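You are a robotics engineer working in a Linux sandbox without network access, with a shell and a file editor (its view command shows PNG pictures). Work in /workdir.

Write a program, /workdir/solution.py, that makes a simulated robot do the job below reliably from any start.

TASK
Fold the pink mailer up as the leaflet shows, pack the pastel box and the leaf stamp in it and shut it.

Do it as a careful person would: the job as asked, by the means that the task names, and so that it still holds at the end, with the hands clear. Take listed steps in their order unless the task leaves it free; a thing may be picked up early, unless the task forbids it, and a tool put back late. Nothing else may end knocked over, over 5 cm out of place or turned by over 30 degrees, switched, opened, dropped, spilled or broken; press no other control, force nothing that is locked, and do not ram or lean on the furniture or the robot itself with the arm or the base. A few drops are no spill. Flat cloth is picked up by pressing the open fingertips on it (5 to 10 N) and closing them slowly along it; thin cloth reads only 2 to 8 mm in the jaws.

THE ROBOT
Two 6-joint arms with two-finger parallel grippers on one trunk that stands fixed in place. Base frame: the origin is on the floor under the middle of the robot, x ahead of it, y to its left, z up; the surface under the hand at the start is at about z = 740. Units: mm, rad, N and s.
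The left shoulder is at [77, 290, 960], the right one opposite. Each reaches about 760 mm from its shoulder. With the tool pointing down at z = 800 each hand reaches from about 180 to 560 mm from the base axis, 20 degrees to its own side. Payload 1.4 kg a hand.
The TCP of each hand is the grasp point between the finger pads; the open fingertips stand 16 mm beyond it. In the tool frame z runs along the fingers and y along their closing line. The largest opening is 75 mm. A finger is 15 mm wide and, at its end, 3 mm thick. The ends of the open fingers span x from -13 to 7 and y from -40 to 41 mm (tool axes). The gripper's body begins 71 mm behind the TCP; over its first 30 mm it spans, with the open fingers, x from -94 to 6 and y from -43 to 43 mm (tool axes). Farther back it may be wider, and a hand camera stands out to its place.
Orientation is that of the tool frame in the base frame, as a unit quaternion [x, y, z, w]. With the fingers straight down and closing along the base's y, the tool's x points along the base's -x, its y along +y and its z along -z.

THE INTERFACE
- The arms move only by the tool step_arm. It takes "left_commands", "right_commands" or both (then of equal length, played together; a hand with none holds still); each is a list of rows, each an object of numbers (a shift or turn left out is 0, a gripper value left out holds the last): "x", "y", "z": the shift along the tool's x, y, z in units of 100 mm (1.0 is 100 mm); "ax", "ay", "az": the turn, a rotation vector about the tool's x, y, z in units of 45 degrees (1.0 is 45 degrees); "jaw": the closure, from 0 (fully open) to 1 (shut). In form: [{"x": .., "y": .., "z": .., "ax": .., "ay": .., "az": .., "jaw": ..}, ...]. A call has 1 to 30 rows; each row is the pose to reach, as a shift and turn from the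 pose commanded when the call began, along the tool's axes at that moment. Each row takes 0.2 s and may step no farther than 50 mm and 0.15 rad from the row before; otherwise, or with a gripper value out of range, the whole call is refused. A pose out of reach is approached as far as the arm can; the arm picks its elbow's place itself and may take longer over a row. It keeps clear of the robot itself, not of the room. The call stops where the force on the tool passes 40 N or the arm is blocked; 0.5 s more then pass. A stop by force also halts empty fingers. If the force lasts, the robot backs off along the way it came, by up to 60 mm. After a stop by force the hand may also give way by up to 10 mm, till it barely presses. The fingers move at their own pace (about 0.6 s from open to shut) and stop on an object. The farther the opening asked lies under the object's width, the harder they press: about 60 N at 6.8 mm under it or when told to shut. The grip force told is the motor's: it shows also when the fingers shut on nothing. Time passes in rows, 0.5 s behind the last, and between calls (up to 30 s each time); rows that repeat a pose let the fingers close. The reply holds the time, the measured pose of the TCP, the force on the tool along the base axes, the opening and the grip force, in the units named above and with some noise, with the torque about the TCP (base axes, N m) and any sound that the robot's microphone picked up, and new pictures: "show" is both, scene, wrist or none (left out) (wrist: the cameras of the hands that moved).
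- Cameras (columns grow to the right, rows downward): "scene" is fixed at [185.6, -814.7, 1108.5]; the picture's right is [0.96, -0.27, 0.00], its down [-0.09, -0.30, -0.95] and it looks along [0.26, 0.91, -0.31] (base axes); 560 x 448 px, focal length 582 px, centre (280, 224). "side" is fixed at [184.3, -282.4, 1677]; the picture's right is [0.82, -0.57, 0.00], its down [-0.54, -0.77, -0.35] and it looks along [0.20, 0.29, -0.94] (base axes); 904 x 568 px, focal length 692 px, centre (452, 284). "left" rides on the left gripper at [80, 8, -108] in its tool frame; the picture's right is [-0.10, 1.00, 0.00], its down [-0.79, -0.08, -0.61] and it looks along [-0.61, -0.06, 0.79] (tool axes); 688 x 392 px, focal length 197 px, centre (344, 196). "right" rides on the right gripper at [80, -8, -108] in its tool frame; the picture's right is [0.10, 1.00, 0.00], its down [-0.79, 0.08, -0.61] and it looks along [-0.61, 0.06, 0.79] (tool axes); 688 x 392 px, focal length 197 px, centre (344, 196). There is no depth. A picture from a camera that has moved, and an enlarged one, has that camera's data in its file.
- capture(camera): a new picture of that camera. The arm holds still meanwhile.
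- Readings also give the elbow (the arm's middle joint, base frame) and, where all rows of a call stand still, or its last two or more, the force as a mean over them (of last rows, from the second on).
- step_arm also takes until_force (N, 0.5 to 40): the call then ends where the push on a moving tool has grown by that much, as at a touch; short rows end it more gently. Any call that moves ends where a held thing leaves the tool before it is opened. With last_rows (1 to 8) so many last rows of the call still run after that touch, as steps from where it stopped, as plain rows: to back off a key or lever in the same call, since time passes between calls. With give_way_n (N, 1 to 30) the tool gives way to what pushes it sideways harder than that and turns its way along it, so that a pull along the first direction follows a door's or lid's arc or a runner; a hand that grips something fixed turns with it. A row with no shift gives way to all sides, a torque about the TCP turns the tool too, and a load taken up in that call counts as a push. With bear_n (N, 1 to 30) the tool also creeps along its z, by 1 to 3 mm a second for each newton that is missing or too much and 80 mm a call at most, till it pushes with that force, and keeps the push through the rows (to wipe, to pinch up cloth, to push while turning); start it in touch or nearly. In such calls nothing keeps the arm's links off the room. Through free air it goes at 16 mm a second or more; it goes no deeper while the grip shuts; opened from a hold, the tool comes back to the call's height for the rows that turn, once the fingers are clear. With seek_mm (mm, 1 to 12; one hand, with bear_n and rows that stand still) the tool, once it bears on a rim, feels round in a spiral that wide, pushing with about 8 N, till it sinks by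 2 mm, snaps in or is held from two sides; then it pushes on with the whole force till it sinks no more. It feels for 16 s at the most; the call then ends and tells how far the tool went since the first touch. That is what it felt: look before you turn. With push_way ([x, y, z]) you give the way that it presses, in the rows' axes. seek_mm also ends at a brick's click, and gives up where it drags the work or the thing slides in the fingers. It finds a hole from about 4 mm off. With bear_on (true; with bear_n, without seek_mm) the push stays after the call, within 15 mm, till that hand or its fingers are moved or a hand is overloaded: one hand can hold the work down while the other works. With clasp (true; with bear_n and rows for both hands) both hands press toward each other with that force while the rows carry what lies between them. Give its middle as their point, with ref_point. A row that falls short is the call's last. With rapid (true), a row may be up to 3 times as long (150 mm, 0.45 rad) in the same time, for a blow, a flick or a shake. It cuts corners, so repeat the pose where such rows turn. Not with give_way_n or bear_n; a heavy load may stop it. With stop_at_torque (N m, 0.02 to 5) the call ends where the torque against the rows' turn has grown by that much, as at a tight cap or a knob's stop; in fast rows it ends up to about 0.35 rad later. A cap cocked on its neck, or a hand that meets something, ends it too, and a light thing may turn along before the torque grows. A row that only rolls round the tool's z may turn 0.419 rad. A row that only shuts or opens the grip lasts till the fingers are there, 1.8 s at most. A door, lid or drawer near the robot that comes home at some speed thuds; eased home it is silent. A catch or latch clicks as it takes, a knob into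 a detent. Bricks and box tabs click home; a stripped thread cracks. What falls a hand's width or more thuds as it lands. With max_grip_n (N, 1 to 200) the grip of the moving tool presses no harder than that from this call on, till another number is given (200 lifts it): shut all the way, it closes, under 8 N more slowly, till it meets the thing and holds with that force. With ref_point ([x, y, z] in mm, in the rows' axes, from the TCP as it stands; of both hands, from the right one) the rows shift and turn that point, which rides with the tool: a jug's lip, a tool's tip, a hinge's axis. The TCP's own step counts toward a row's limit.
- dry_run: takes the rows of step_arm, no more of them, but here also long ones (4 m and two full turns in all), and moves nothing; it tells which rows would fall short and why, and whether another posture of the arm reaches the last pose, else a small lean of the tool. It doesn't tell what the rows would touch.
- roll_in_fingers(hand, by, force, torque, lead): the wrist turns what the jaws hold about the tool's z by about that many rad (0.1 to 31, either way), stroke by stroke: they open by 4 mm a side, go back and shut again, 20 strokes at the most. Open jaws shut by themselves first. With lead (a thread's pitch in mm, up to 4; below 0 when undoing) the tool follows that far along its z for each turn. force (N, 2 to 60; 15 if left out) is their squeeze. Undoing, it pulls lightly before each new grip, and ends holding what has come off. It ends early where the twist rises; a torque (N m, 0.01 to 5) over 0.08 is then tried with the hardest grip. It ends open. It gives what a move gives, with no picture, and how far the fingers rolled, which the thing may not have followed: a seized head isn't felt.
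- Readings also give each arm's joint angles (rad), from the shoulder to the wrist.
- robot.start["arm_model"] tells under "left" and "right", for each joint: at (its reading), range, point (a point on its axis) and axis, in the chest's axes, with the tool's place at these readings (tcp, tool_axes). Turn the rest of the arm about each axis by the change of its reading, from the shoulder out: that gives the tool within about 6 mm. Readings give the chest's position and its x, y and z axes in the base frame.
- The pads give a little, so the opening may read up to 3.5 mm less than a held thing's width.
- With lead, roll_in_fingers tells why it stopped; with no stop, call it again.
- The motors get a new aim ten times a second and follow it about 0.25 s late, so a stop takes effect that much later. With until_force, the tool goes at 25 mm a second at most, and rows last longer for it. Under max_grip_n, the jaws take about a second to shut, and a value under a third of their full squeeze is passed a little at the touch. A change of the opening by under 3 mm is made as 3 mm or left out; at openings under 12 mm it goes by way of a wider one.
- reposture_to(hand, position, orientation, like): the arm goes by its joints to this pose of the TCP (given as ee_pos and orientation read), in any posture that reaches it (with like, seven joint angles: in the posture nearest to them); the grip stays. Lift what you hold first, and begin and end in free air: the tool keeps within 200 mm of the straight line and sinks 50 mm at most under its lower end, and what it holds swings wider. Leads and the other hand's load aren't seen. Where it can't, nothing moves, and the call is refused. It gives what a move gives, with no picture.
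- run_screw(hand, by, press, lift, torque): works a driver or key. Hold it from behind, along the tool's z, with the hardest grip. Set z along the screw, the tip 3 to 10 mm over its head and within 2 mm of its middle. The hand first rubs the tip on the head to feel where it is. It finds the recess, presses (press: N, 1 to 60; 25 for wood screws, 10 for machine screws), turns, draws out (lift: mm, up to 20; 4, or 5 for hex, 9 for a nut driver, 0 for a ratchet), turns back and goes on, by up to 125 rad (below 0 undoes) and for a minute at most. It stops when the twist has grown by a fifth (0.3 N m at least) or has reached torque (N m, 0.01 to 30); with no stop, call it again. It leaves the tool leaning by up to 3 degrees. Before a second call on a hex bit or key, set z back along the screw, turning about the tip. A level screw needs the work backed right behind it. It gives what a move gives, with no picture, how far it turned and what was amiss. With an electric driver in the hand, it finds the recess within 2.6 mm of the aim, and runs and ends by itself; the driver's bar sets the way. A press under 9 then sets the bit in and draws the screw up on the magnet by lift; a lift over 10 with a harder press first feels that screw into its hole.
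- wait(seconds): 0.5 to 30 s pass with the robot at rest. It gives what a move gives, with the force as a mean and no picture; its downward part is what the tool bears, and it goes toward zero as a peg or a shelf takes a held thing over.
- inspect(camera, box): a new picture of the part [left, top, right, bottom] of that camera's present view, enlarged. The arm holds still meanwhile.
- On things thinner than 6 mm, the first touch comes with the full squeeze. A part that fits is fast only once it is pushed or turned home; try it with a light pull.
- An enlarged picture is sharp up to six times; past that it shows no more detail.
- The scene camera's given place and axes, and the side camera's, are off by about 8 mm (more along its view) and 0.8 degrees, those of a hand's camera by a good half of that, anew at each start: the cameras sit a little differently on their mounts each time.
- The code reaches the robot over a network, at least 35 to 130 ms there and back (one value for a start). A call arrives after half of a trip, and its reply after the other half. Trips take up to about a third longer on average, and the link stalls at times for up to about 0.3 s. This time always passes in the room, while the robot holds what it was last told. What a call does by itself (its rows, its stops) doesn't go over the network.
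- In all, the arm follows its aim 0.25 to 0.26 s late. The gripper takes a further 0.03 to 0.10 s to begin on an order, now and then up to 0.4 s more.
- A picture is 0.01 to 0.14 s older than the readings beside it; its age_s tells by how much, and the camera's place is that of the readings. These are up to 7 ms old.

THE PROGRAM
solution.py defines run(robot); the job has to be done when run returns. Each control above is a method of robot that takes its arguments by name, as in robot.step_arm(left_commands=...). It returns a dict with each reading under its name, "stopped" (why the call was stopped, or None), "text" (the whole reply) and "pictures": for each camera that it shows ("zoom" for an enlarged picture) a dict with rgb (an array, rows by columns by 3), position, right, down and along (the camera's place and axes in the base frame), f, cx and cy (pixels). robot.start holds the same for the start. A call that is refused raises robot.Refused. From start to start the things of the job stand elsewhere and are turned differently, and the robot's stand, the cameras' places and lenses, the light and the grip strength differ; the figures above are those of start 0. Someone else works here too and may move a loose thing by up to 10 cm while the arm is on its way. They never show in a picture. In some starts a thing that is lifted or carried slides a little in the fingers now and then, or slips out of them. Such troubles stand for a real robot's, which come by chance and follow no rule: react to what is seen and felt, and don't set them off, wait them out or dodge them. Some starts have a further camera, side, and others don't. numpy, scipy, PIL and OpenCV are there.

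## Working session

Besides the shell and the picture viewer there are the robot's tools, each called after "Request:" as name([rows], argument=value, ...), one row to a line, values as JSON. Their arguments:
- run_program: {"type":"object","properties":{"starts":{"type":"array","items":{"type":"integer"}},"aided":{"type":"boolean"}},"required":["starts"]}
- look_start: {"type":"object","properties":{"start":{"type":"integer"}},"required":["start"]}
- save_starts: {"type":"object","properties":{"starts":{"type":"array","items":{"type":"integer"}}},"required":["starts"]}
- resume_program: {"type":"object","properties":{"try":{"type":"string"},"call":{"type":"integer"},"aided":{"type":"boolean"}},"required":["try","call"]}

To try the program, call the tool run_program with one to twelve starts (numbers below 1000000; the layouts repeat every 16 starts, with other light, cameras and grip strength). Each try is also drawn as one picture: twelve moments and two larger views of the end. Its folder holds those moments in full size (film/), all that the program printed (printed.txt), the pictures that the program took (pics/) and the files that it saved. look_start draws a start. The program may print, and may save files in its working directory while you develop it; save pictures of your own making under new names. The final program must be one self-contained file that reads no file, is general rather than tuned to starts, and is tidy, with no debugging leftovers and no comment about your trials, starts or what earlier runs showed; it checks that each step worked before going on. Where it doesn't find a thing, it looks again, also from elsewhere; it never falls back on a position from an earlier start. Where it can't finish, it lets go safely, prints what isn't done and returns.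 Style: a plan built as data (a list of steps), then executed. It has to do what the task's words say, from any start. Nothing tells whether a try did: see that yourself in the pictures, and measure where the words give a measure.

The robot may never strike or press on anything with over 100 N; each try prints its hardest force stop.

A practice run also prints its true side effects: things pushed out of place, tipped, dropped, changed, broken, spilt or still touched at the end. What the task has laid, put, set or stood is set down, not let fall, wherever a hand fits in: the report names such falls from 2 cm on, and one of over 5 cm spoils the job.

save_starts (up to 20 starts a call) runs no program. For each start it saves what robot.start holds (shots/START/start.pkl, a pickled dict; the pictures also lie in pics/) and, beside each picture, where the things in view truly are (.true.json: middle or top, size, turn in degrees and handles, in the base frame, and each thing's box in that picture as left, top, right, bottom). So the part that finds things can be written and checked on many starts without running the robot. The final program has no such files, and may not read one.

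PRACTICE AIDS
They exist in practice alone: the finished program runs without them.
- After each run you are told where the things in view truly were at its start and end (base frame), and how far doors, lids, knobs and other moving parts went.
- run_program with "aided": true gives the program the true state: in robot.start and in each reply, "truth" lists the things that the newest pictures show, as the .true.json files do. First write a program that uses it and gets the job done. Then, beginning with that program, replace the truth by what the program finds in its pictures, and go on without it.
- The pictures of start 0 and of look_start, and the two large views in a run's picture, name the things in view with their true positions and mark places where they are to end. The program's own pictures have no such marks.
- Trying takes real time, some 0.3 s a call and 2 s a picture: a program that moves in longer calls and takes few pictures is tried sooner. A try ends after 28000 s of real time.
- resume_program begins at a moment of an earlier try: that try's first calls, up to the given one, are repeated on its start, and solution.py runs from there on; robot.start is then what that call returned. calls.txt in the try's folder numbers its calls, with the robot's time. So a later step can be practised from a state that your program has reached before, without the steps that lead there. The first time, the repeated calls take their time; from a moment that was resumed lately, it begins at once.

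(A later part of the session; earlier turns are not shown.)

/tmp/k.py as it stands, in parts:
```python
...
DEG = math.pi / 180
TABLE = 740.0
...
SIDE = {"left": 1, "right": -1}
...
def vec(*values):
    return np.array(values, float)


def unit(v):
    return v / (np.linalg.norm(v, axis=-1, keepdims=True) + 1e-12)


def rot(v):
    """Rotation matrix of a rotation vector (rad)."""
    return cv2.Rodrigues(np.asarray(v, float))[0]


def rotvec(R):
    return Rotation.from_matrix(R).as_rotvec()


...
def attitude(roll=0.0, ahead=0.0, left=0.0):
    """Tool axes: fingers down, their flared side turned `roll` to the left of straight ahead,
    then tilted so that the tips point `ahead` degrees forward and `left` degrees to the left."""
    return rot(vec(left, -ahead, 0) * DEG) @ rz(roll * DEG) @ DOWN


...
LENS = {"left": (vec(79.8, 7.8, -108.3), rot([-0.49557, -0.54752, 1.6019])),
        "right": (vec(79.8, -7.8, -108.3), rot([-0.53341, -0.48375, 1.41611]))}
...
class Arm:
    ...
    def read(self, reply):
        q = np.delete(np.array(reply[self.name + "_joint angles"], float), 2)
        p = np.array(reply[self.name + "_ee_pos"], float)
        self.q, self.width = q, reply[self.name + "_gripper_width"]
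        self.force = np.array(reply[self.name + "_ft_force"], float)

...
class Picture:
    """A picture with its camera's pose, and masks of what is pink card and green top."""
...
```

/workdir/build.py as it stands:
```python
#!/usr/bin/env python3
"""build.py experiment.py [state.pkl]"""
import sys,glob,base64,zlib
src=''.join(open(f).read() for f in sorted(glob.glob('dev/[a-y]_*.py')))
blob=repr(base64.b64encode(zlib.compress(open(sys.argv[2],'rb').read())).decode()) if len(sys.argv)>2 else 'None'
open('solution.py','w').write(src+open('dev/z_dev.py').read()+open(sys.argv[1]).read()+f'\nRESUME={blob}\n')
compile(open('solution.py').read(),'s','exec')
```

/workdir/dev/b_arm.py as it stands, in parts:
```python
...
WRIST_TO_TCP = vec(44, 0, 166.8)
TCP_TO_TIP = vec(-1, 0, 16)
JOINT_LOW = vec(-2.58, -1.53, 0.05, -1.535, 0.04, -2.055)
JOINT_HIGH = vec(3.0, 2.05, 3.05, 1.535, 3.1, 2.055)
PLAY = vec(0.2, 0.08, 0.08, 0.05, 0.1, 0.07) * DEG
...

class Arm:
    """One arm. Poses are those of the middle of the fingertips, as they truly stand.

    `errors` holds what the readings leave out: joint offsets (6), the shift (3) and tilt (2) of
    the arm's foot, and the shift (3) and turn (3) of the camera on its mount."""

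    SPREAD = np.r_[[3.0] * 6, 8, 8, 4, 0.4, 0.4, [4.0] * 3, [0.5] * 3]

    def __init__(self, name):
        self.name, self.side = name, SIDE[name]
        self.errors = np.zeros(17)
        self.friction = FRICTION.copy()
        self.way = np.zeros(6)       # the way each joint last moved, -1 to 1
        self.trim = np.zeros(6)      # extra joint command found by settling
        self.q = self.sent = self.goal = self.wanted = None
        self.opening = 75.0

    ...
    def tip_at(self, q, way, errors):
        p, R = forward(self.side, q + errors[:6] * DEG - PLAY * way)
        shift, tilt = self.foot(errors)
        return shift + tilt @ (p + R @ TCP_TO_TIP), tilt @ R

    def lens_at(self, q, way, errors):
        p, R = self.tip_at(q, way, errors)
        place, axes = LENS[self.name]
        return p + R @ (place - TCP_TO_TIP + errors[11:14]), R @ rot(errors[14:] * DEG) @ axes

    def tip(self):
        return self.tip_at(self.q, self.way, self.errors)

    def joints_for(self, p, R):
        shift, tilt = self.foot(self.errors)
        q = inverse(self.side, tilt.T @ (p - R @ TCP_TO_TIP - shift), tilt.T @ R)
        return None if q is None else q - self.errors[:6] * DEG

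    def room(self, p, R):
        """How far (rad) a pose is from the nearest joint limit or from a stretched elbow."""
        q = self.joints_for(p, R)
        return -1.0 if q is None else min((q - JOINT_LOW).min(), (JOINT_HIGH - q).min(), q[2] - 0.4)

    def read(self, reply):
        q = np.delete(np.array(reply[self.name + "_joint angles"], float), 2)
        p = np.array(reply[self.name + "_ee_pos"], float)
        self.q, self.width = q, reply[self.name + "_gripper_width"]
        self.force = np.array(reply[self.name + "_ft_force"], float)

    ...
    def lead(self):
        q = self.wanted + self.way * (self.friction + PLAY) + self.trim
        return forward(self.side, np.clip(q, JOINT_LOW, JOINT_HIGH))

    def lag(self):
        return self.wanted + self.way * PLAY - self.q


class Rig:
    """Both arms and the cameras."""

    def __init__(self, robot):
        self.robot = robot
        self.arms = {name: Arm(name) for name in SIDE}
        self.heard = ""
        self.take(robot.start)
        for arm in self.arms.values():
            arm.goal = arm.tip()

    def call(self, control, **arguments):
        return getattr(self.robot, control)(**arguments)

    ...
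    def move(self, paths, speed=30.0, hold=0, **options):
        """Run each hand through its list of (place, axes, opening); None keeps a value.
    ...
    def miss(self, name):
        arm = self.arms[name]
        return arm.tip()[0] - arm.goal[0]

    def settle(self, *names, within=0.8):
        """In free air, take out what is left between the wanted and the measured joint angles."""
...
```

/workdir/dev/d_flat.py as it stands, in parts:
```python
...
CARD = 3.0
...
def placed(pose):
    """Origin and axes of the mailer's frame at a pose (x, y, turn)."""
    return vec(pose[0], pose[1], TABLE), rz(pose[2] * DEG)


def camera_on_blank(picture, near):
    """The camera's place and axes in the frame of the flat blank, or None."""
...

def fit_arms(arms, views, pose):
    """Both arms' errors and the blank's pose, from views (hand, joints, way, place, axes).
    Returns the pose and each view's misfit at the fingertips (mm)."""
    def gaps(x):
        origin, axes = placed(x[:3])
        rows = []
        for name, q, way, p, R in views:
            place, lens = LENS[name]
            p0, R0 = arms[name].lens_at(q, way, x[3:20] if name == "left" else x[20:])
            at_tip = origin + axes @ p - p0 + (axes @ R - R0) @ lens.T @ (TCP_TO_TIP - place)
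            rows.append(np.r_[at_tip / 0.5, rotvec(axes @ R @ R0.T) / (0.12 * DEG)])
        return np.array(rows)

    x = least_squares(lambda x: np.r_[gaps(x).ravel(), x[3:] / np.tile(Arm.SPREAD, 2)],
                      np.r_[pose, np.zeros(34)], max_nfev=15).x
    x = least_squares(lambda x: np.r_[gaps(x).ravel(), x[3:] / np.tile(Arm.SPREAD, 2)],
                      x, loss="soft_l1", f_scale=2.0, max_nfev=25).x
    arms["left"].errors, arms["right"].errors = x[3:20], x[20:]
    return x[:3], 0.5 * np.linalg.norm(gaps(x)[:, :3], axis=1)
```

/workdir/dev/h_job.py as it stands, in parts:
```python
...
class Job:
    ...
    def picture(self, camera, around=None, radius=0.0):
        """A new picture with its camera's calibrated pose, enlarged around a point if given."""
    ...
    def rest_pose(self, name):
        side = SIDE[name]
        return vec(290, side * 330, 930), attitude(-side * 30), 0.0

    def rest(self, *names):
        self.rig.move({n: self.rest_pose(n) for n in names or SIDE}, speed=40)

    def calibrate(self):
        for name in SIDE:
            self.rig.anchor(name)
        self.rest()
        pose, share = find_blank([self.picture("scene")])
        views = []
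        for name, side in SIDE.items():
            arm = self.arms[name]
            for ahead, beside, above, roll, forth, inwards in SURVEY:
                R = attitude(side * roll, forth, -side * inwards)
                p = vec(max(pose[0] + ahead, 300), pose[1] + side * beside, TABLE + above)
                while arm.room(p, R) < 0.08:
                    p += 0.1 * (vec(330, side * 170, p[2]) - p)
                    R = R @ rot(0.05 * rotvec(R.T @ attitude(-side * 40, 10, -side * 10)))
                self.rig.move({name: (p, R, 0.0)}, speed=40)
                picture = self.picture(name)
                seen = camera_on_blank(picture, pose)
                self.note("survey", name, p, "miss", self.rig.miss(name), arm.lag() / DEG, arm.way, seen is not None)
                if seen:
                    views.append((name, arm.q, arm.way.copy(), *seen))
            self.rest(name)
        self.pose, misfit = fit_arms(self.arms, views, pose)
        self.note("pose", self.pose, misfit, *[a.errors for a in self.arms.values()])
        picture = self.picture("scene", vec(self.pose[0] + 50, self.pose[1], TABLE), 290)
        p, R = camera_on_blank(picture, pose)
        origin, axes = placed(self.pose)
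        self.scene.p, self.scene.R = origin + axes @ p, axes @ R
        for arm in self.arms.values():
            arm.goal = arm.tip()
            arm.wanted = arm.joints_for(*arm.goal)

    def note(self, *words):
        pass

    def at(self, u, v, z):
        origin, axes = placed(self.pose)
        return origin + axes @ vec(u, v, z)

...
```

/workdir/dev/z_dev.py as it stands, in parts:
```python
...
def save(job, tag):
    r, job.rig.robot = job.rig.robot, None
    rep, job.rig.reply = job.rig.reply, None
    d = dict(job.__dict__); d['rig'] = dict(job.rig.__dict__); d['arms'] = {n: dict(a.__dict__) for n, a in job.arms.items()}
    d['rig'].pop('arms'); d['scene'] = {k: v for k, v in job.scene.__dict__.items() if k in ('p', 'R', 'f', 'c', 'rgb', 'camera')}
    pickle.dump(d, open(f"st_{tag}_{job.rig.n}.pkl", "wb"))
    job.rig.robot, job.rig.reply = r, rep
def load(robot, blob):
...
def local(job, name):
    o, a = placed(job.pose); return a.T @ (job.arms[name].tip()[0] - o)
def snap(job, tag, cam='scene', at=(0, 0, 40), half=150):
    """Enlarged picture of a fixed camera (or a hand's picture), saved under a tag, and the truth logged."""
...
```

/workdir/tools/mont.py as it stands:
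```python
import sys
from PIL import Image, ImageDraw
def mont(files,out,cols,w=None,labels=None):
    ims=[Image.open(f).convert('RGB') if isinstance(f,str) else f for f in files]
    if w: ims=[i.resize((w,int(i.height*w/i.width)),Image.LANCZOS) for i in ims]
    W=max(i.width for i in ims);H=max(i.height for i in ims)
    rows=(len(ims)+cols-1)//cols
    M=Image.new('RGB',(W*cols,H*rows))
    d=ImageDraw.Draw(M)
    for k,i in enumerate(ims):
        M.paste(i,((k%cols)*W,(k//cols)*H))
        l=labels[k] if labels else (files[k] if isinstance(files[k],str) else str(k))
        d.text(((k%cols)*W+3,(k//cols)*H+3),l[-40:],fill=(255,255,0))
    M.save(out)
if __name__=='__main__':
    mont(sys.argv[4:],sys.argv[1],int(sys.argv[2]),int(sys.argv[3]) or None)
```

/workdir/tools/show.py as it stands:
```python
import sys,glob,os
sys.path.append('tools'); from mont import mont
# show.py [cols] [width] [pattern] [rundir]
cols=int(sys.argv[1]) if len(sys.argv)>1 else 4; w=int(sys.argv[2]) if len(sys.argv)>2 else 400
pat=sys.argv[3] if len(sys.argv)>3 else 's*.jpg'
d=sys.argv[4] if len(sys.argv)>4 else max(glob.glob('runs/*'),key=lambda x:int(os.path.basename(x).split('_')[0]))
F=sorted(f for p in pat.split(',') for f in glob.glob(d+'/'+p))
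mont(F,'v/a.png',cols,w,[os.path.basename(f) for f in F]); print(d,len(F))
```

View /workdir/v/a.png

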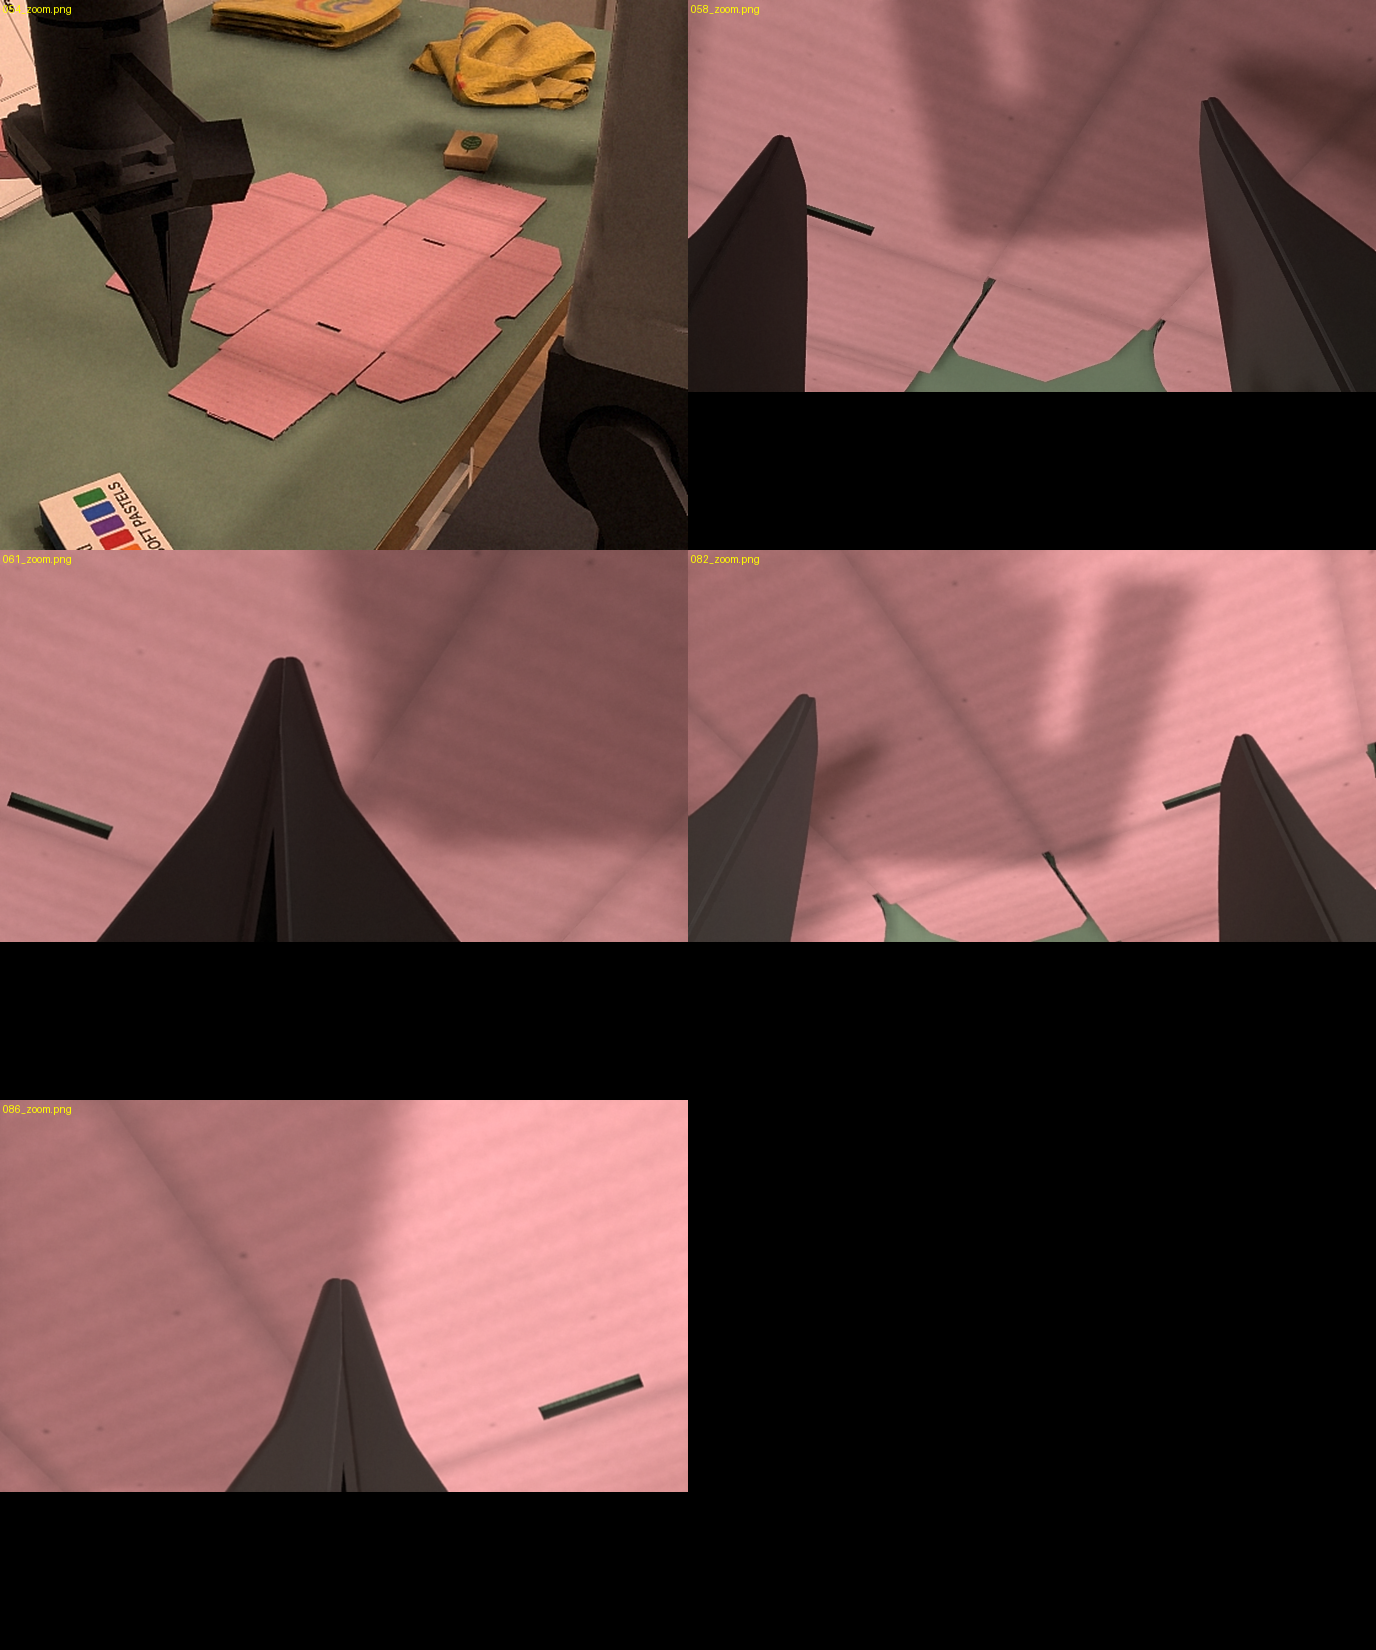

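```bash
cd /workdir; cat >> dev/d_flat.py <<'E'
def fingertips(picture, name):
    """The point midway between the open fingers' tips (their corners next to the camera) in the
    camera's own axes, from an enlarged picture of them over the card; None if it isn't clear."""
    axes = LENS[name][1]
    y, x = np.nonzero(np.ones(picture.light.shape, bool))
    rays = np.c_[(np.c_[x, y] - picture.c) / picture.f, np.ones(len(x))] @ axes.T
    across = (rays[:, 1] / rays[:, 2]).reshape(picture.light.shape)
    outward = (rays[:, 0] / rays[:, 2]).reshape(picture.light.shape)
    red = picture.smooth[..., 0]
    near = cv2.dilate(red, np.ones((9, 9)))
    dark = (red < 0.72 * near) | (picture.ab[..., 0] < 0.22) | (red < 60)
    dark = cv2.morphologyEx((dark & ~picture.green).astype(np.uint8), cv2.MORPH_OPEN, np.ones((5, 5)))
    count, labels, stats, _ = cv2.connectedComponentsWithStats(dark)
    tips = []
    for k in 1 + np.argsort(-stats[1:, cv2.CC_STAT_AREA])[:2]:
        end = outward[labels == k].max()
        cap = (labels == k) & (outward > end - 0.012)
        tips.append((across[cap].mean(), end))
    if len(tips) < 2:
        return None
    (left, end1), (right, end2) = sorted(tips)
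    if abs(end1 - end2) > 0.025 or not 0.54 < right - left < 0.72:
        return None
    return axes.T @ vec((end1 + end2) / 2, (left + right) / 2, 1) * TIP_SPAN / (right - left)


TIP_SPAN = 77.5
E
cat > /tmp/a.py <<'E'
import pickle
np.set_printoptions(precision=2,suppress=True,linewidth=200)
D=pickle.load(open('runs/008_start3/tips.pkl','rb')); S=pickle.load(open('runs/007_start3/st_cal_43.pkl','rb'))
for d in D:
    n=d[0]; e=S['arms'][n]['errors']; place,axes=LENS[n]
    if d[1]=='open':
        P=Picture(d[3],S['casts'][n],n); t=fingertips(P,n); print(n,t,place+e[11:14]+rot(e[14:]*DEG)@axes@t, P.f,P.c)
    if d[1]=='touch':
        (p,R),Rt=d[2],d[3]; Rt=R@(rot(e[14:]*DEG)@axes).T
        print('   corner z',(p+R@t), 'tool z in world',Rt[2])
E
cat dev/[a-d]_*.py /tmp/a.py > /tmp/k.py; python3 /tmp/k.py
```

```text
left [ -6.48 -20.24 142.09] [ 4.51 -0.95 13.71] 798.7 [339.5 229.9]
   corner z [ 3.49 37.81  1.77] tool z in world [ 0.01 -0.   -1.  ]
   corner z [ 4.15 38.16  2.51] tool z in world [ 0.01  0.5  -0.87]
   corner z [ 5.49 39.45  1.95] tool z in world [-0.25 -0.01 -0.97]
right [  0.28 -11.47 139.5 ] [6.63 0.64 9.72] 798.7 [339.5 229.9]
   corner z [  3.57 -40.65   5.17] tool z in world [ 0.01  0.01 -1.  ]
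   corner z [  1.68 -41.13   5.77] tool z in world [ 0.02 -0.51 -0.86]
   corner z [  5.82 -40.8    5.38] tool z in world [ 0.    0.34 -0.94]
   corner z [  2.51 -40.99   4.72] tool z in world [-0.25  0.01 -0.97]
```

```bash
cd /workdir; python3 - <<'E'
s=open('dev/d_flat.py').read()
s=s.replace('''    red = picture.smooth[..., 0]
    near = cv2.dilate(red, np.ones((9, 9)))
    dark = (red < 0.72 * near) | (picture.ab[..., 0] < 0.22) | (red < 60)
''','''    red = cv2.GaussianBlur(picture.smooth[..., 0] - picture.smooth[..., 1], (0, 0), 1.0)
    card, finger = cv2.dilate(red, np.ones((13, 13))), cv2.erode(red, np.ones((13, 13)))
    dark = (red < 16) | ((finger < 16) & (red < (card + finger) / 2))
''')
s=s.replace("    tips = []\n","    tips = []; cv2.imwrite('v/%s.png'%name,picture.rgb[...,::-1]//2+dark[...,None]*100)\n")
s=s.replace("    if abs(end1","    print(left,right,end1,end2)\n    if abs(end1")
open('dev/d_flat.py','w').write(s)
E
cat dev/[a-d]_*.py /tmp/a.py > /tmp/k.py; python3 /tmp/k.py; python3 tools/mont.py v/a.png 2 0 v/left.png v/right.png
```

```text
-0.4185631811121382 0.20302613164922784 -0.5625200579042933 -0.5614699642280823
left [ -6.45 -20.07 142.1 ] [ 4.36 -0.94 13.61] 798.7 [339.5 229.9]
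   corner z [ 3.55 37.68  1.87] tool z in world [ 0.01 -0.   -1.  ]
   corner z [ 4.17 38.01  2.6 ] tool z in world [ 0.01  0.5  -0.87]
   corner z [ 5.54 39.34  2.08] tool z in world [-0.25 -0.01 -0.97]
-0.26501018733683634 0.3963096993407226 -0.6450562298489987 -0.6519087082980436
right [  0.27 -11.31 139.43] [6.54 0.64 9.56] 798.7 [339.5 229.9]
   corner z [  3.6  -40.57   5.32] tool z in world [ 0.01  0.01 -1.  ]
   corner z [  1.64 -41.01   5.9 ] tool z in world [ 0.02 -0.51 -0.86]
   corner z [  5.9  -40.74   5.53] tool z in world [ 0.    0.34 -0.94]
   corner z [  2.53 -40.94   4.89] tool z in world [-0.25  0.01 -0.97]
```

View /workdir/v/a.png

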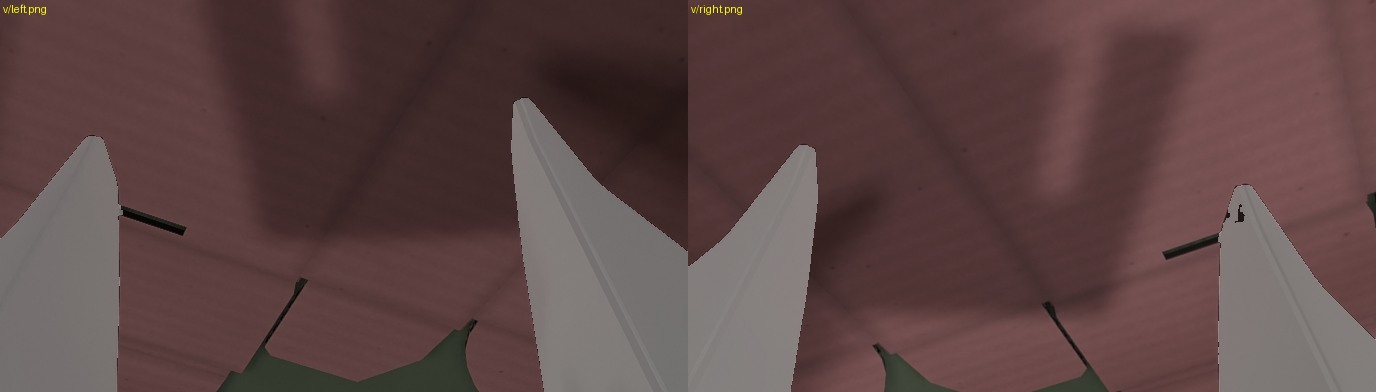

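```bash
cd /workdir; python3 - <<'E'
s=open('dev/d_flat.py').read()
i=s.index('def fit_arms(')
s=s[:i]+'''def fingertip_ray(picture, name):
    """The direction (camera axes) of the shut fingers' tip, from an enlarged picture of it over
    the card; None if it isn't clear."""
    axes = LENS[name][1]
    red = cv2.GaussianBlur(picture.smooth[..., 0] - picture.smooth[..., 1], (0, 0), 1.2)
    card, finger = cv2.dilate(red, np.ones((17, 17))), cv2.erode(red, np.ones((17, 17)))
    dark = (red < 15) | ((finger < 15) & (red < (card + finger) / 2))
    dark = cv2.morphologyEx((dark & ~picture.green).astype(np.uint8), cv2.MORPH_OPEN, np.ones((7, 7)))
    count, labels, stats, _ = cv2.connectedComponentsWithStats(dark)
    if count < 2:
        return None
    y, x = np.nonzero(labels == 1 + stats[1:, cv2.CC_STAT_AREA].argmax())
    rays = np.c_[(np.c_[x, y] - picture.c) / picture.f, np.ones(len(x))] @ axes.T
    outward, across = (rays[:, :2] / rays[:, 2:]).T
    cap = across[outward > outward.max() - 0.012]
    if not 0.02 < np.ptp(cap) < 0.06:
        return None
    return unit(axes.T @ vec(outward.max(), cap.mean(), 1))


def fit_arms(arms, pose, views, rays, touches):
    """Both arms' errors and the blank's pose, from views (hand, joints, way, camera place, axes),
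    fingertip rays by hand, and touches on the card (hand, joints, way).
    Returns the pose and each view's misfit at the fingertips (mm)."""
    def errors(x, name):
        return x[3:].reshape(2, -1)[0 if name == "left" else 1]

    def view_gaps(x):
        origin, axes = placed(x[:3])
        rows = []
        for name, q, way, p, R in views:
            place, lens = LENS[name]
            p0, R0 = arms[name].lens_at(q, way, errors(x, name))
            at_tip = origin + axes @ p - p0 + (axes @ R - R0) @ lens.T @ (TCP_TO_TIP - place)
            rows.append(np.r_[at_tip / 0.5, rotvec(axes @ R @ R0.T) / (0.12 * DEG)])
        return np.array(rows)

    def gaps(x):
        rows = [view_gaps(x).ravel(), x[3:] / np.tile(Arm.SPREAD, 2)]
        for name, ray in rays.items():
            e, (place, lens) = errors(x, name), LENS[name]
            rows.append(np.cross(rot(e[14:17] * DEG) @ lens @ ray, TIP_CORNER - place - e[11:14]) / 0.2)
        for name, q, way in touches:
            p, R = arms[name].tip_at(q, way, errors(x, name))
            rows.append([(p[2] - tip_depth(R) - TABLE - CARD) / 0.15])
        return np.concatenate(rows)

    x = least_squares(gaps, np.r_[pose, arms["left"].errors, arms["right"].errors], max_nfev=8).x
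    x = least_squares(gaps, x, loss="soft_l1", f_scale=2.0, max_nfev=15).x
    for name, arm in arms.items():
        arm.errors = errors(x, name)
    return x[:3], 0.5 * np.linalg.norm(view_gaps(x)[:, :3], axis=1)


'''
open('dev/d_flat.py','w').write(s)
s=open('dev/b_arm.py').read()
s=s.replace('''TCP_TO_TIP = vec(-1, 0, 16)
''','''TCP_TO_TIP = vec(-1, 0, 16)
TIP_CORNER = vec(5.2, 0, 15.7)      # the corner of the shut fingers that their camera sees
''')
s=s.replace('''class Arm:''','''def tip_depth(R, opening=0.0):
    """How far the lowest point of the fingertips lies under their middle."""
    return 5.0 * abs(R[2, 0]) + (1.5 + opening / 2) * abs(R[2, 1]) + 1 - abs(R[2, 2])


def sag(q):
    """How much gravity loads each joint, as a share of the shoulder's full load."""
    upper, fore, hand = math.sin(q[1]), math.sin(q[1] + q[2] - 0.24), math.sin(q[1] + q[2] + q[3])
    return vec(0, 0.8 * upper + 0.45 * fore + 0.12 * hand, 0.45 * fore + 0.12 * hand, 0.24 * hand, 0, 0)


class Arm:''')
s=s.replace('''and the shift (3) and turn (3) of the camera on its mount."""''','''the shift (3) and turn (3) of the camera on its mount, and the joints' sag."""''')
s=s.replace("[0.5] * 3]","[0.5] * 3, 0.6]").replace("np.zeros(17)","np.zeros(18)").replace("errors[14:] * DEG","errors[14:17] * DEG")
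s=s.replace("q + errors[:6] * DEG - PLAY * way)","q + (errors[:6] + errors[17] * sag(q)) * DEG - PLAY * way)")
s=s.replace("        return None if q is None else q - self.errors[:6] * DEG","""        if q is None:
            return None
        q = q - self.errors[:6] * DEG
        return q - self.errors[17] * sag(q) * DEG""")
s=s.replace("        p = np.array(reply[self.name + \"_ee_pos\"], float)\n","")
open('dev/b_arm.py','w').write(s)
s=open('dev/h_job.py').read()
i=s.index('        self.pose, misfit = fit_arms'); j=s.index('    def note(')
s=s[:i]+'''        self.pose, misfit = fit_arms(self.arms, pose, views, {}, [])
        self.note("pose", self.pose, misfit, *[a.errors for a in self.arms.values()])
        picture = self.picture("scene", vec(self.pose[0] + 50, self.pose[1], TABLE), 290)
        on_blank = camera_on_blank(picture, pose)
        rays, touches = {}, []
        for name, side in SIDE.items():
            arm = self.arms[name]
            arm.recentre()
            R = attitude(-side * 45, 8, -side * 8)
            spot = max((self.at(u, v, 0) for u in (-30, 0, 30) for v in (0, side * 40, side * 110)),
                       key=lambda p: min(arm.room(p, R), 0.3) - 0.001 * np.linalg.norm(p - self.at(0, 0, 0)))
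            self.rig.move({name: [(spot + vec(0, 0, 90), R, 0.0), (spot + vec(0, 0, 25), R, 0.0)]})
            data = self.rig.call("inspect", camera=name, box=[290, 150, 400, 215])["pictures"]["zoom"]
            ray = fingertip_ray(Picture(data, self.casts[name], name), name)
            if ray is not None:
                rays[name] = ray
            self.rig.move({name: (spot + vec(0, 0, -9), R, 0.0)}, speed=6)
            seen = camera_on_blank(self.picture(name), self.pose)
            self.note("touch", name, ray, arm.tip()[0] - spot, seen is not None)
            touches.append((name, arm.q, arm.way.copy()))
            if seen:
                views.append((name, arm.q, arm.way.copy(), *seen))
            self.rig.move({name: [(spot + vec(0, 0, 90), R, 0.0), self.rest_pose(name)]}, speed=40)
        self.pose, misfit = fit_arms(self.arms, self.pose, views, rays, touches)
        self.note("pose", self.pose, misfit, *[a.errors for a in self.arms.values()])
        origin, axes = placed(self.pose)
        self.scene.p, self.scene.R = origin + axes @ on_blank[0], axes @ on_blank[1]
        for arm in self.arms.values():
            arm.recentre()

'''+s[j:]
s=s.replace('''                self.note("survey", name, p, "miss", self.rig.miss(name), arm.lag() / DEG, arm.way, seen is not None)
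''','''                lags.append((arm.way.copy(), arm.lag()))
''').replace('''            arm = self.arms[name]
            for ahead''','''            arm, lags = self.arms[name], []
            for ahead''').replace('''            self.rest(name)
        self.pose, misfit''','''            arm.learn_friction(*map(np.array, zip(*lags)))
            self.note("friction", arm.friction / DEG * 10, arm.droop / DEG * 10)
            self.rest(name)
        self.pose, misfit''')
s=s.replace("return vec(290, side * 330, 930), attitude(-side * 30), 0.0","return vec(290, side * 330, 1000), attitude(-side * 30, 15), 0.0")
open('dev/h_job.py','w').write(s)
s=open('dev/b_arm.py').read()
s=s.replace('''        self.way = np.zeros(6) ''','''        self.droop = np.zeros(6)
        self.way = np.zeros(6) ''')
s=s.replace("(self.friction + PLAY) + self.trim","(self.friction + PLAY) + self.droop + self.trim")
s=s.replace('''        return self.wanted + self.way * PLAY - self.q
''','''        return self.wanted + self.way * PLAY - self.q

    def learn_friction(self, ways, lags):
        """Correct the lead from how far the joints lagged after moves in free air."""
        for j in range(6):
            A = np.c_[ways[:, j], np.ones(len(ways))]
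            more, bias = np.linalg.solve(A.T @ A + np.eye(2), A.T @ lags[:, j])
            self.friction[j] += more
            self.droop[j] += bias

    def recentre(self):
        """After new errors: the same joint angles now mean another pose."""
        self.goal = self.tip_at(self.wanted, np.zeros(6), self.errors)
''')
open('dev/b_arm.py','w').write(s)
E
cat > ex/3.py <<'E'
def experiment(job):
    job.calibrate(); save(job,'cal')
    g=job.rig; at=job.at; T=job.turned
    g.move({'left':[(at(25,5,80),T(-60,-5,-35),0),(at(25,5,6),None,None)]}); g.settle('left')
    g.move({'left':(at(25,5,-25),None,None)},speed=8)
    save(job,'hold')
    def arc(a,r): return vec(-51.6-r*math.cos(a*DEG),-25,r*math.sin(a*DEG))
    for tag,R,op,push in(('t10',T(90,10,0),0,10),('t20',T(90,20,0),0,16),('t35',T(90,35,0),0,14),('x15',T(0,15,15),0,14)):
        off=vec(-6 if tag[0]=='x' else -2.5,0,tip_depth(R))
        P=lambda a,r,dz=0: at(*(arc(a,r)+off+vec(0,0,dz)))
        g.move({'right':[(P(0,68,60),R,0),(P(0,68,5),R,0)]}); g.settle('right')
        g.move({'right':[(P(0,66,-3),R,0),(P(0,61-push,-2),R,0)]},speed=3); job.note(local(job,'right'))
        g.move({'right':(P(5,61-push),R,0)},speed=2); snap(job,tag+'a5','right')
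        g.move({'right':(P(20,61-push),R,0)},speed=3); snap(job,tag+'a20','right')
        g.move({'right':(P(15,75),R,0)},speed=10)
E
./build.py ex/3.py
```

```text
(no output)
```

Request:
run_program(starts=[3], aided=true)

```text
start 3: the program ran to its end; ended at 148 s after 103 calls; force stops 0; side effects: swap box is still touched; picture: runs/009_start3/film.png
truly, at the start (base frame, mm): pink mailer middle [375.0, -65.0, 741.0], turned -95.0 degrees; pastel box middle [371.0, 290.0, 749.0], turned -29.0 degrees; pink mailer inside top [379.0, -66.0, 743.0], turned -95.0 degrees; leaf stamp middle [412.0, -328.0, 749.0], turned -77.0 degrees; pink mailer right wall top middle [363.0, -218.0, 741.0], turned to -0.0 degrees (shut 90.0, open 0.0); pink mailer right outer wall middle [365.0, -184.0, 741.0], turned to -0.0 degrees (shut 90.0, open 0.0); pink mailer right inner wall middle [360.0, -251.0, 741.0], turned to -0.0 degrees (shut 90.0, open 0.0); pink mailer right front ear middle [286.0, -166.0, 741.0], turned to -0.0 degrees (shut 90.0, open 0.0); pink mailer left front ear middle [303.0, 48.0, 741.0], turned to -0.0 degrees (shut 90.0, open 0.0); pink mailer left inner wall middle [389.0, 120.0, 741.0], turned to -0.0 degrees (shut 90.0, open 0.0); pink mailer left wall top middle [387.0, 87.0, 741.0], turned to -0.0 degrees (shut 90.0, open 0.0); pink mailer left outer wall middle [384.0, 53.0, 741.0], turned to -0.0 degrees (shut 90.0, open 0.0); pink mailer right back ear middle [447.0, -179.0, 741.0], turned to 0.0 degrees (shut 90.0, open 0.0); pink mailer front wall middle [293.0, -59.0, 741.0], turned to 0.0 degrees (shut 90.0, open 0.0); pink mailer left back ear middle [463.0, 35.0, 741.0], turned to 0.0 degrees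 (shut 90.0, open 0.0); pink mailer back wall middle [457.0, -72.0, 741.0], turned to -0.0 degrees (shut 90.0, open 0.0)
truly, at the end (base frame, mm): pink mailer middle [378.0, -69.0, 741.0], turned -95.0 degrees; pastel box middle [371.0, 290.0, 749.0], turned -29.0 degrees; pink mailer inside top [382.0, -69.0, 743.0], turned -95.0 degrees; leaf stamp middle [412.0, -328.0, 749.0], turned -77.0 degrees; pink mailer back wall middle [460.0, -75.0, 741.0], turned to 0.0 degrees (shut 90.0, open 0.0); pink mailer left back ear middle [467.0, 32.0, 742.0], turned to 0.0 degrees (shut 90.0, open 0.0); pink mailer left outer wall middle [387.0, 50.0, 742.0], turned to 0.0 degrees (shut 90.0, open 0.0); pink mailer front wall middle [297.0, -63.0, 741.0], turned to 0.0 degrees (shut 90.0, open 0.0); pink mailer right back ear middle [450.0, -182.0, 742.0], turned to 0.0 degrees (shut 90.0, open 0.0); pink mailer lid middle [540.0, -82.0, 742.0], turned to -0.0 degrees (shut 90.0, open 0.0); pink mailer right outer wall middle [369.0, -188.0, 741.0], turned to 0.0 degrees (shut 90.0, open 0.0); pink mailer left wall top middle [390.0, 83.0, 742.0], turned to -0.0 degrees (shut 90.0, open 0.0); pink mailer left front ear middle [306.0, 45.0, 742.0], turned to 0.0 degrees (shut 90.0, open 0.0); pink mailer left lid wing middle [548.0, 17.0, 742.0], turned to 0.0 degrees (shut 90.0, open 0.0); pink mailer right front ear middle [289.0, -170.0, 742.0], turned to 0.0 degrees (shut 90.0, open 0.0); pink mailer right wall top middle [366.0, -221.0, 742.0], turned to -0.0 degrees (shut 90.0, open 0.0)
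truly, parts that move: pink mailer right wall top turns from 90 (shut) to 0 (open) degrees: -0 at the start, -0 to -0 on the way, -0 at the end; pink mailer right outer wall turns from 90 (shut) to 0 (open) degrees: -0 at the start, -0 to -0 on the way, 0 at the end; pink mailer right inner wall turns from 90 (shut) to 0 (open) degrees: -0 at the start, -0 to -0 on the way, -0 at the end; pink mailer right front ear turns from 90 (shut) to 0 (open) degrees: -0 at the start, -0 to -0 on the way, 0 at the end; pink mailer left front ear turns from 90 (shut) to 0 (open) degrees: -0 at the start, -0 to -0 on the way, 0 at the end; pink mailer left inner wall turns from 90 (shut) to 0 (open) degrees: -0 at the start, -0 to -0 on the way, -0 at the end; pink mailer left wall top turns from 90 (shut) to 0 (open) degrees: -0 at the start, -0 to -0 on the way, -0 at the end; pink mailer left outer wall turns from 90 (shut) to 0 (open) degrees: -0 at the start, -0 to -0 on the way, 0 at the end
```

```bash
cd /workdir; d=$(ls -d runs/* | tail -1); echo $d; cat $d/log.txt; ls $d | grep st_; python3 tools/show.py 4 480
```

```text
runs/009_start3
[22] friction [ 2.1 10.   5.6  6.3  5.9  3.8] [ 0.7 -0.6 -1.3  0.1 -0.1  0.8]
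[41] friction [2.6 7.9 6.1 6.7 4.9 5. ] [-0.4 -0.9 -0.3 -0.9  0.4  0.6]
[42] pose [373.1 -63.3  -4.5] [0.5 0.4 1.1 1.2 0.5 0.4 0.2 0.2 0.4 0.8 0.4 1.6 0.7 0.4 0.5 0.8 0.7 1. ] [-0.6 -1.2  1.  -0.  -1.2 -1.   0.4  0.5 -5.9  0.3 -0.2 -6.8  4.3 -3.3 -0.2  0.6 -0.1  0.4] [-0.1 -0.6  0.8 -0.6 -0.3  2.3 -0.4 -0.5 -6.3 -0.1 -0.7  1.9  0.2  0.3 -0.3  0.4  0.   0.4]
[47] touch left [-0.  -0.1  1. ] [-1.1 -0.1  1. ] True
[52] touch right [ 0.  -0.1  1. ] [0.8 0.8 0.5] True
[53] pose [372.8 -63.2  -4.5] [0.6 0.9 0.7 1.8 1.  0.9 0.4 1.  1.  1.4 0.6 1.1 1.5 0.6 1.3 0.8 1.4 1.6 0.7 0.7] [-0.5 -1.5  1.5 -0.5 -1.3 -0.7  0.5  1.5 -1.2  0.4  0.  -6.7  5.2 -0.5 -0.2  0.6  0.1  0.4] [ 0.  -0.8  1.3 -1.1 -0.4  2.8 -0.5 -1.5 -1.3 -0.2 -0.6  1.8 -1.1  3.3 -0.3  0.5 -0.3  0.3]
[65] [-118.3  -25.2   -0.3]
[67] t10a5 M[378.0, -68.0, 741.0] -4 tilt0 B=0 F=0 L=-0 lbe=0 lfe=0 lo=0 lt=-0 lw=0 rbe=0 rfe=0 ro=0 rt=-0 | L [27.5  3.5  5.5] R [-109.4  -26.5    4.1]
[69] t10a20 M[378.0, -68.0, 741.0] -4 tilt0 B=0 F=0 L=-0 lbe=0 lfe=0 lo=0 lt=-0 lw=0 rbe=0 rfe=0 ro=0 rt=-0 | L [28.1  3.1  6. ] R [-105.8  -22.1   15.6]
[76] [-119.9  -27.5   -0.1]
[78] t20a5 M[378.0, -68.0, 741.0] -4 tilt0 B=0 F=-0 L=-0 lbe=0 lfe=0 lo=0 lt=-0 lw=0 rbe=0 rfe=0 ro=0 rt=-0 | L [28.3  3.4  5.5] R [-105.9  -28.9    3.2]
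[80] t20a20 M[378.0, -68.0, 741.0] -4 tilt0 B=0 F=-0 L=-0 lbe=0 lfe=0 lo=0 lt=-0 lw=0 rbe=0 rfe=0 ro=0 rt=-0 | L [28.7  3.2  5.7] R [-100.   -23.2   14. ]
[87] [-89.7  -1.5  77.8]
[89] t35a5 M[378.0, -69.0, 741.0] -5 tilt0 B=0 F=0 L=-0 lbe=0 lfe=0 lo=0 lt=-0 lw=0 rbe=0 rfe=0 ro=0 rt=-0 | L [28.   3.1  5. ] R [-88.5   3.   95.5]
[91] t35a20 M[378.0, -69.0, 741.0] -5 tilt0 B=0 F=0 L=-0 lbe=0 lfe=0 lo=0 lt=-0 lw=0 rbe=0 rfe=0 ro=0 rt=-0 | L [28.6  2.7  5.5] R [-87.6   0.7 107.7]
[98] [-121.5   38.9  125.7]
[100] x15a5 M[378.0, -69.0, 741.0] -5 tilt0 B=0 F=0 L=-0 lbe=0 lfe=0 lo=0 lt=-0 lw=0 rbe=0 rfe=0 ro=0 rt=-0 | L [28.5  2.6  5.5] R [-121.6   38.6  124.8]
[102] x15a20 M[378.0, -69.0, 741.0] -5 tilt0 B=0 F=0 L=-0 lbe=0 lfe=0 lo=0 lt=-0 lw=0 rbe=0 rfe=0 ro=0 rt=-0 | L [28.5  2.6  5.5] R [-121.5   38.9  125. ]
st_cal_53.pkl
st_hold_59.pkl
runs/009_start3 8
```

```bash
cd /workdir && ls && wc -l dev/*.py && ls ex runs | head -50
```

```text
build.py
dev
ex
old
pics
runs
shots
solution.py
start0
tools
v
   59 dev/a_geom.py
  250 dev/b_arm.py
   91 dev/c_pic.py
  140 dev/d_flat.py
  111 dev/h_job.py
   58 dev/z_dev.py
  709 total
ex:
1.py
2.py
3.py

runs:
002_start5
003_start5
004_start3
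004_start8
004_start9
005_start3
006_start3
007_start3
008_start3
009_start3
```

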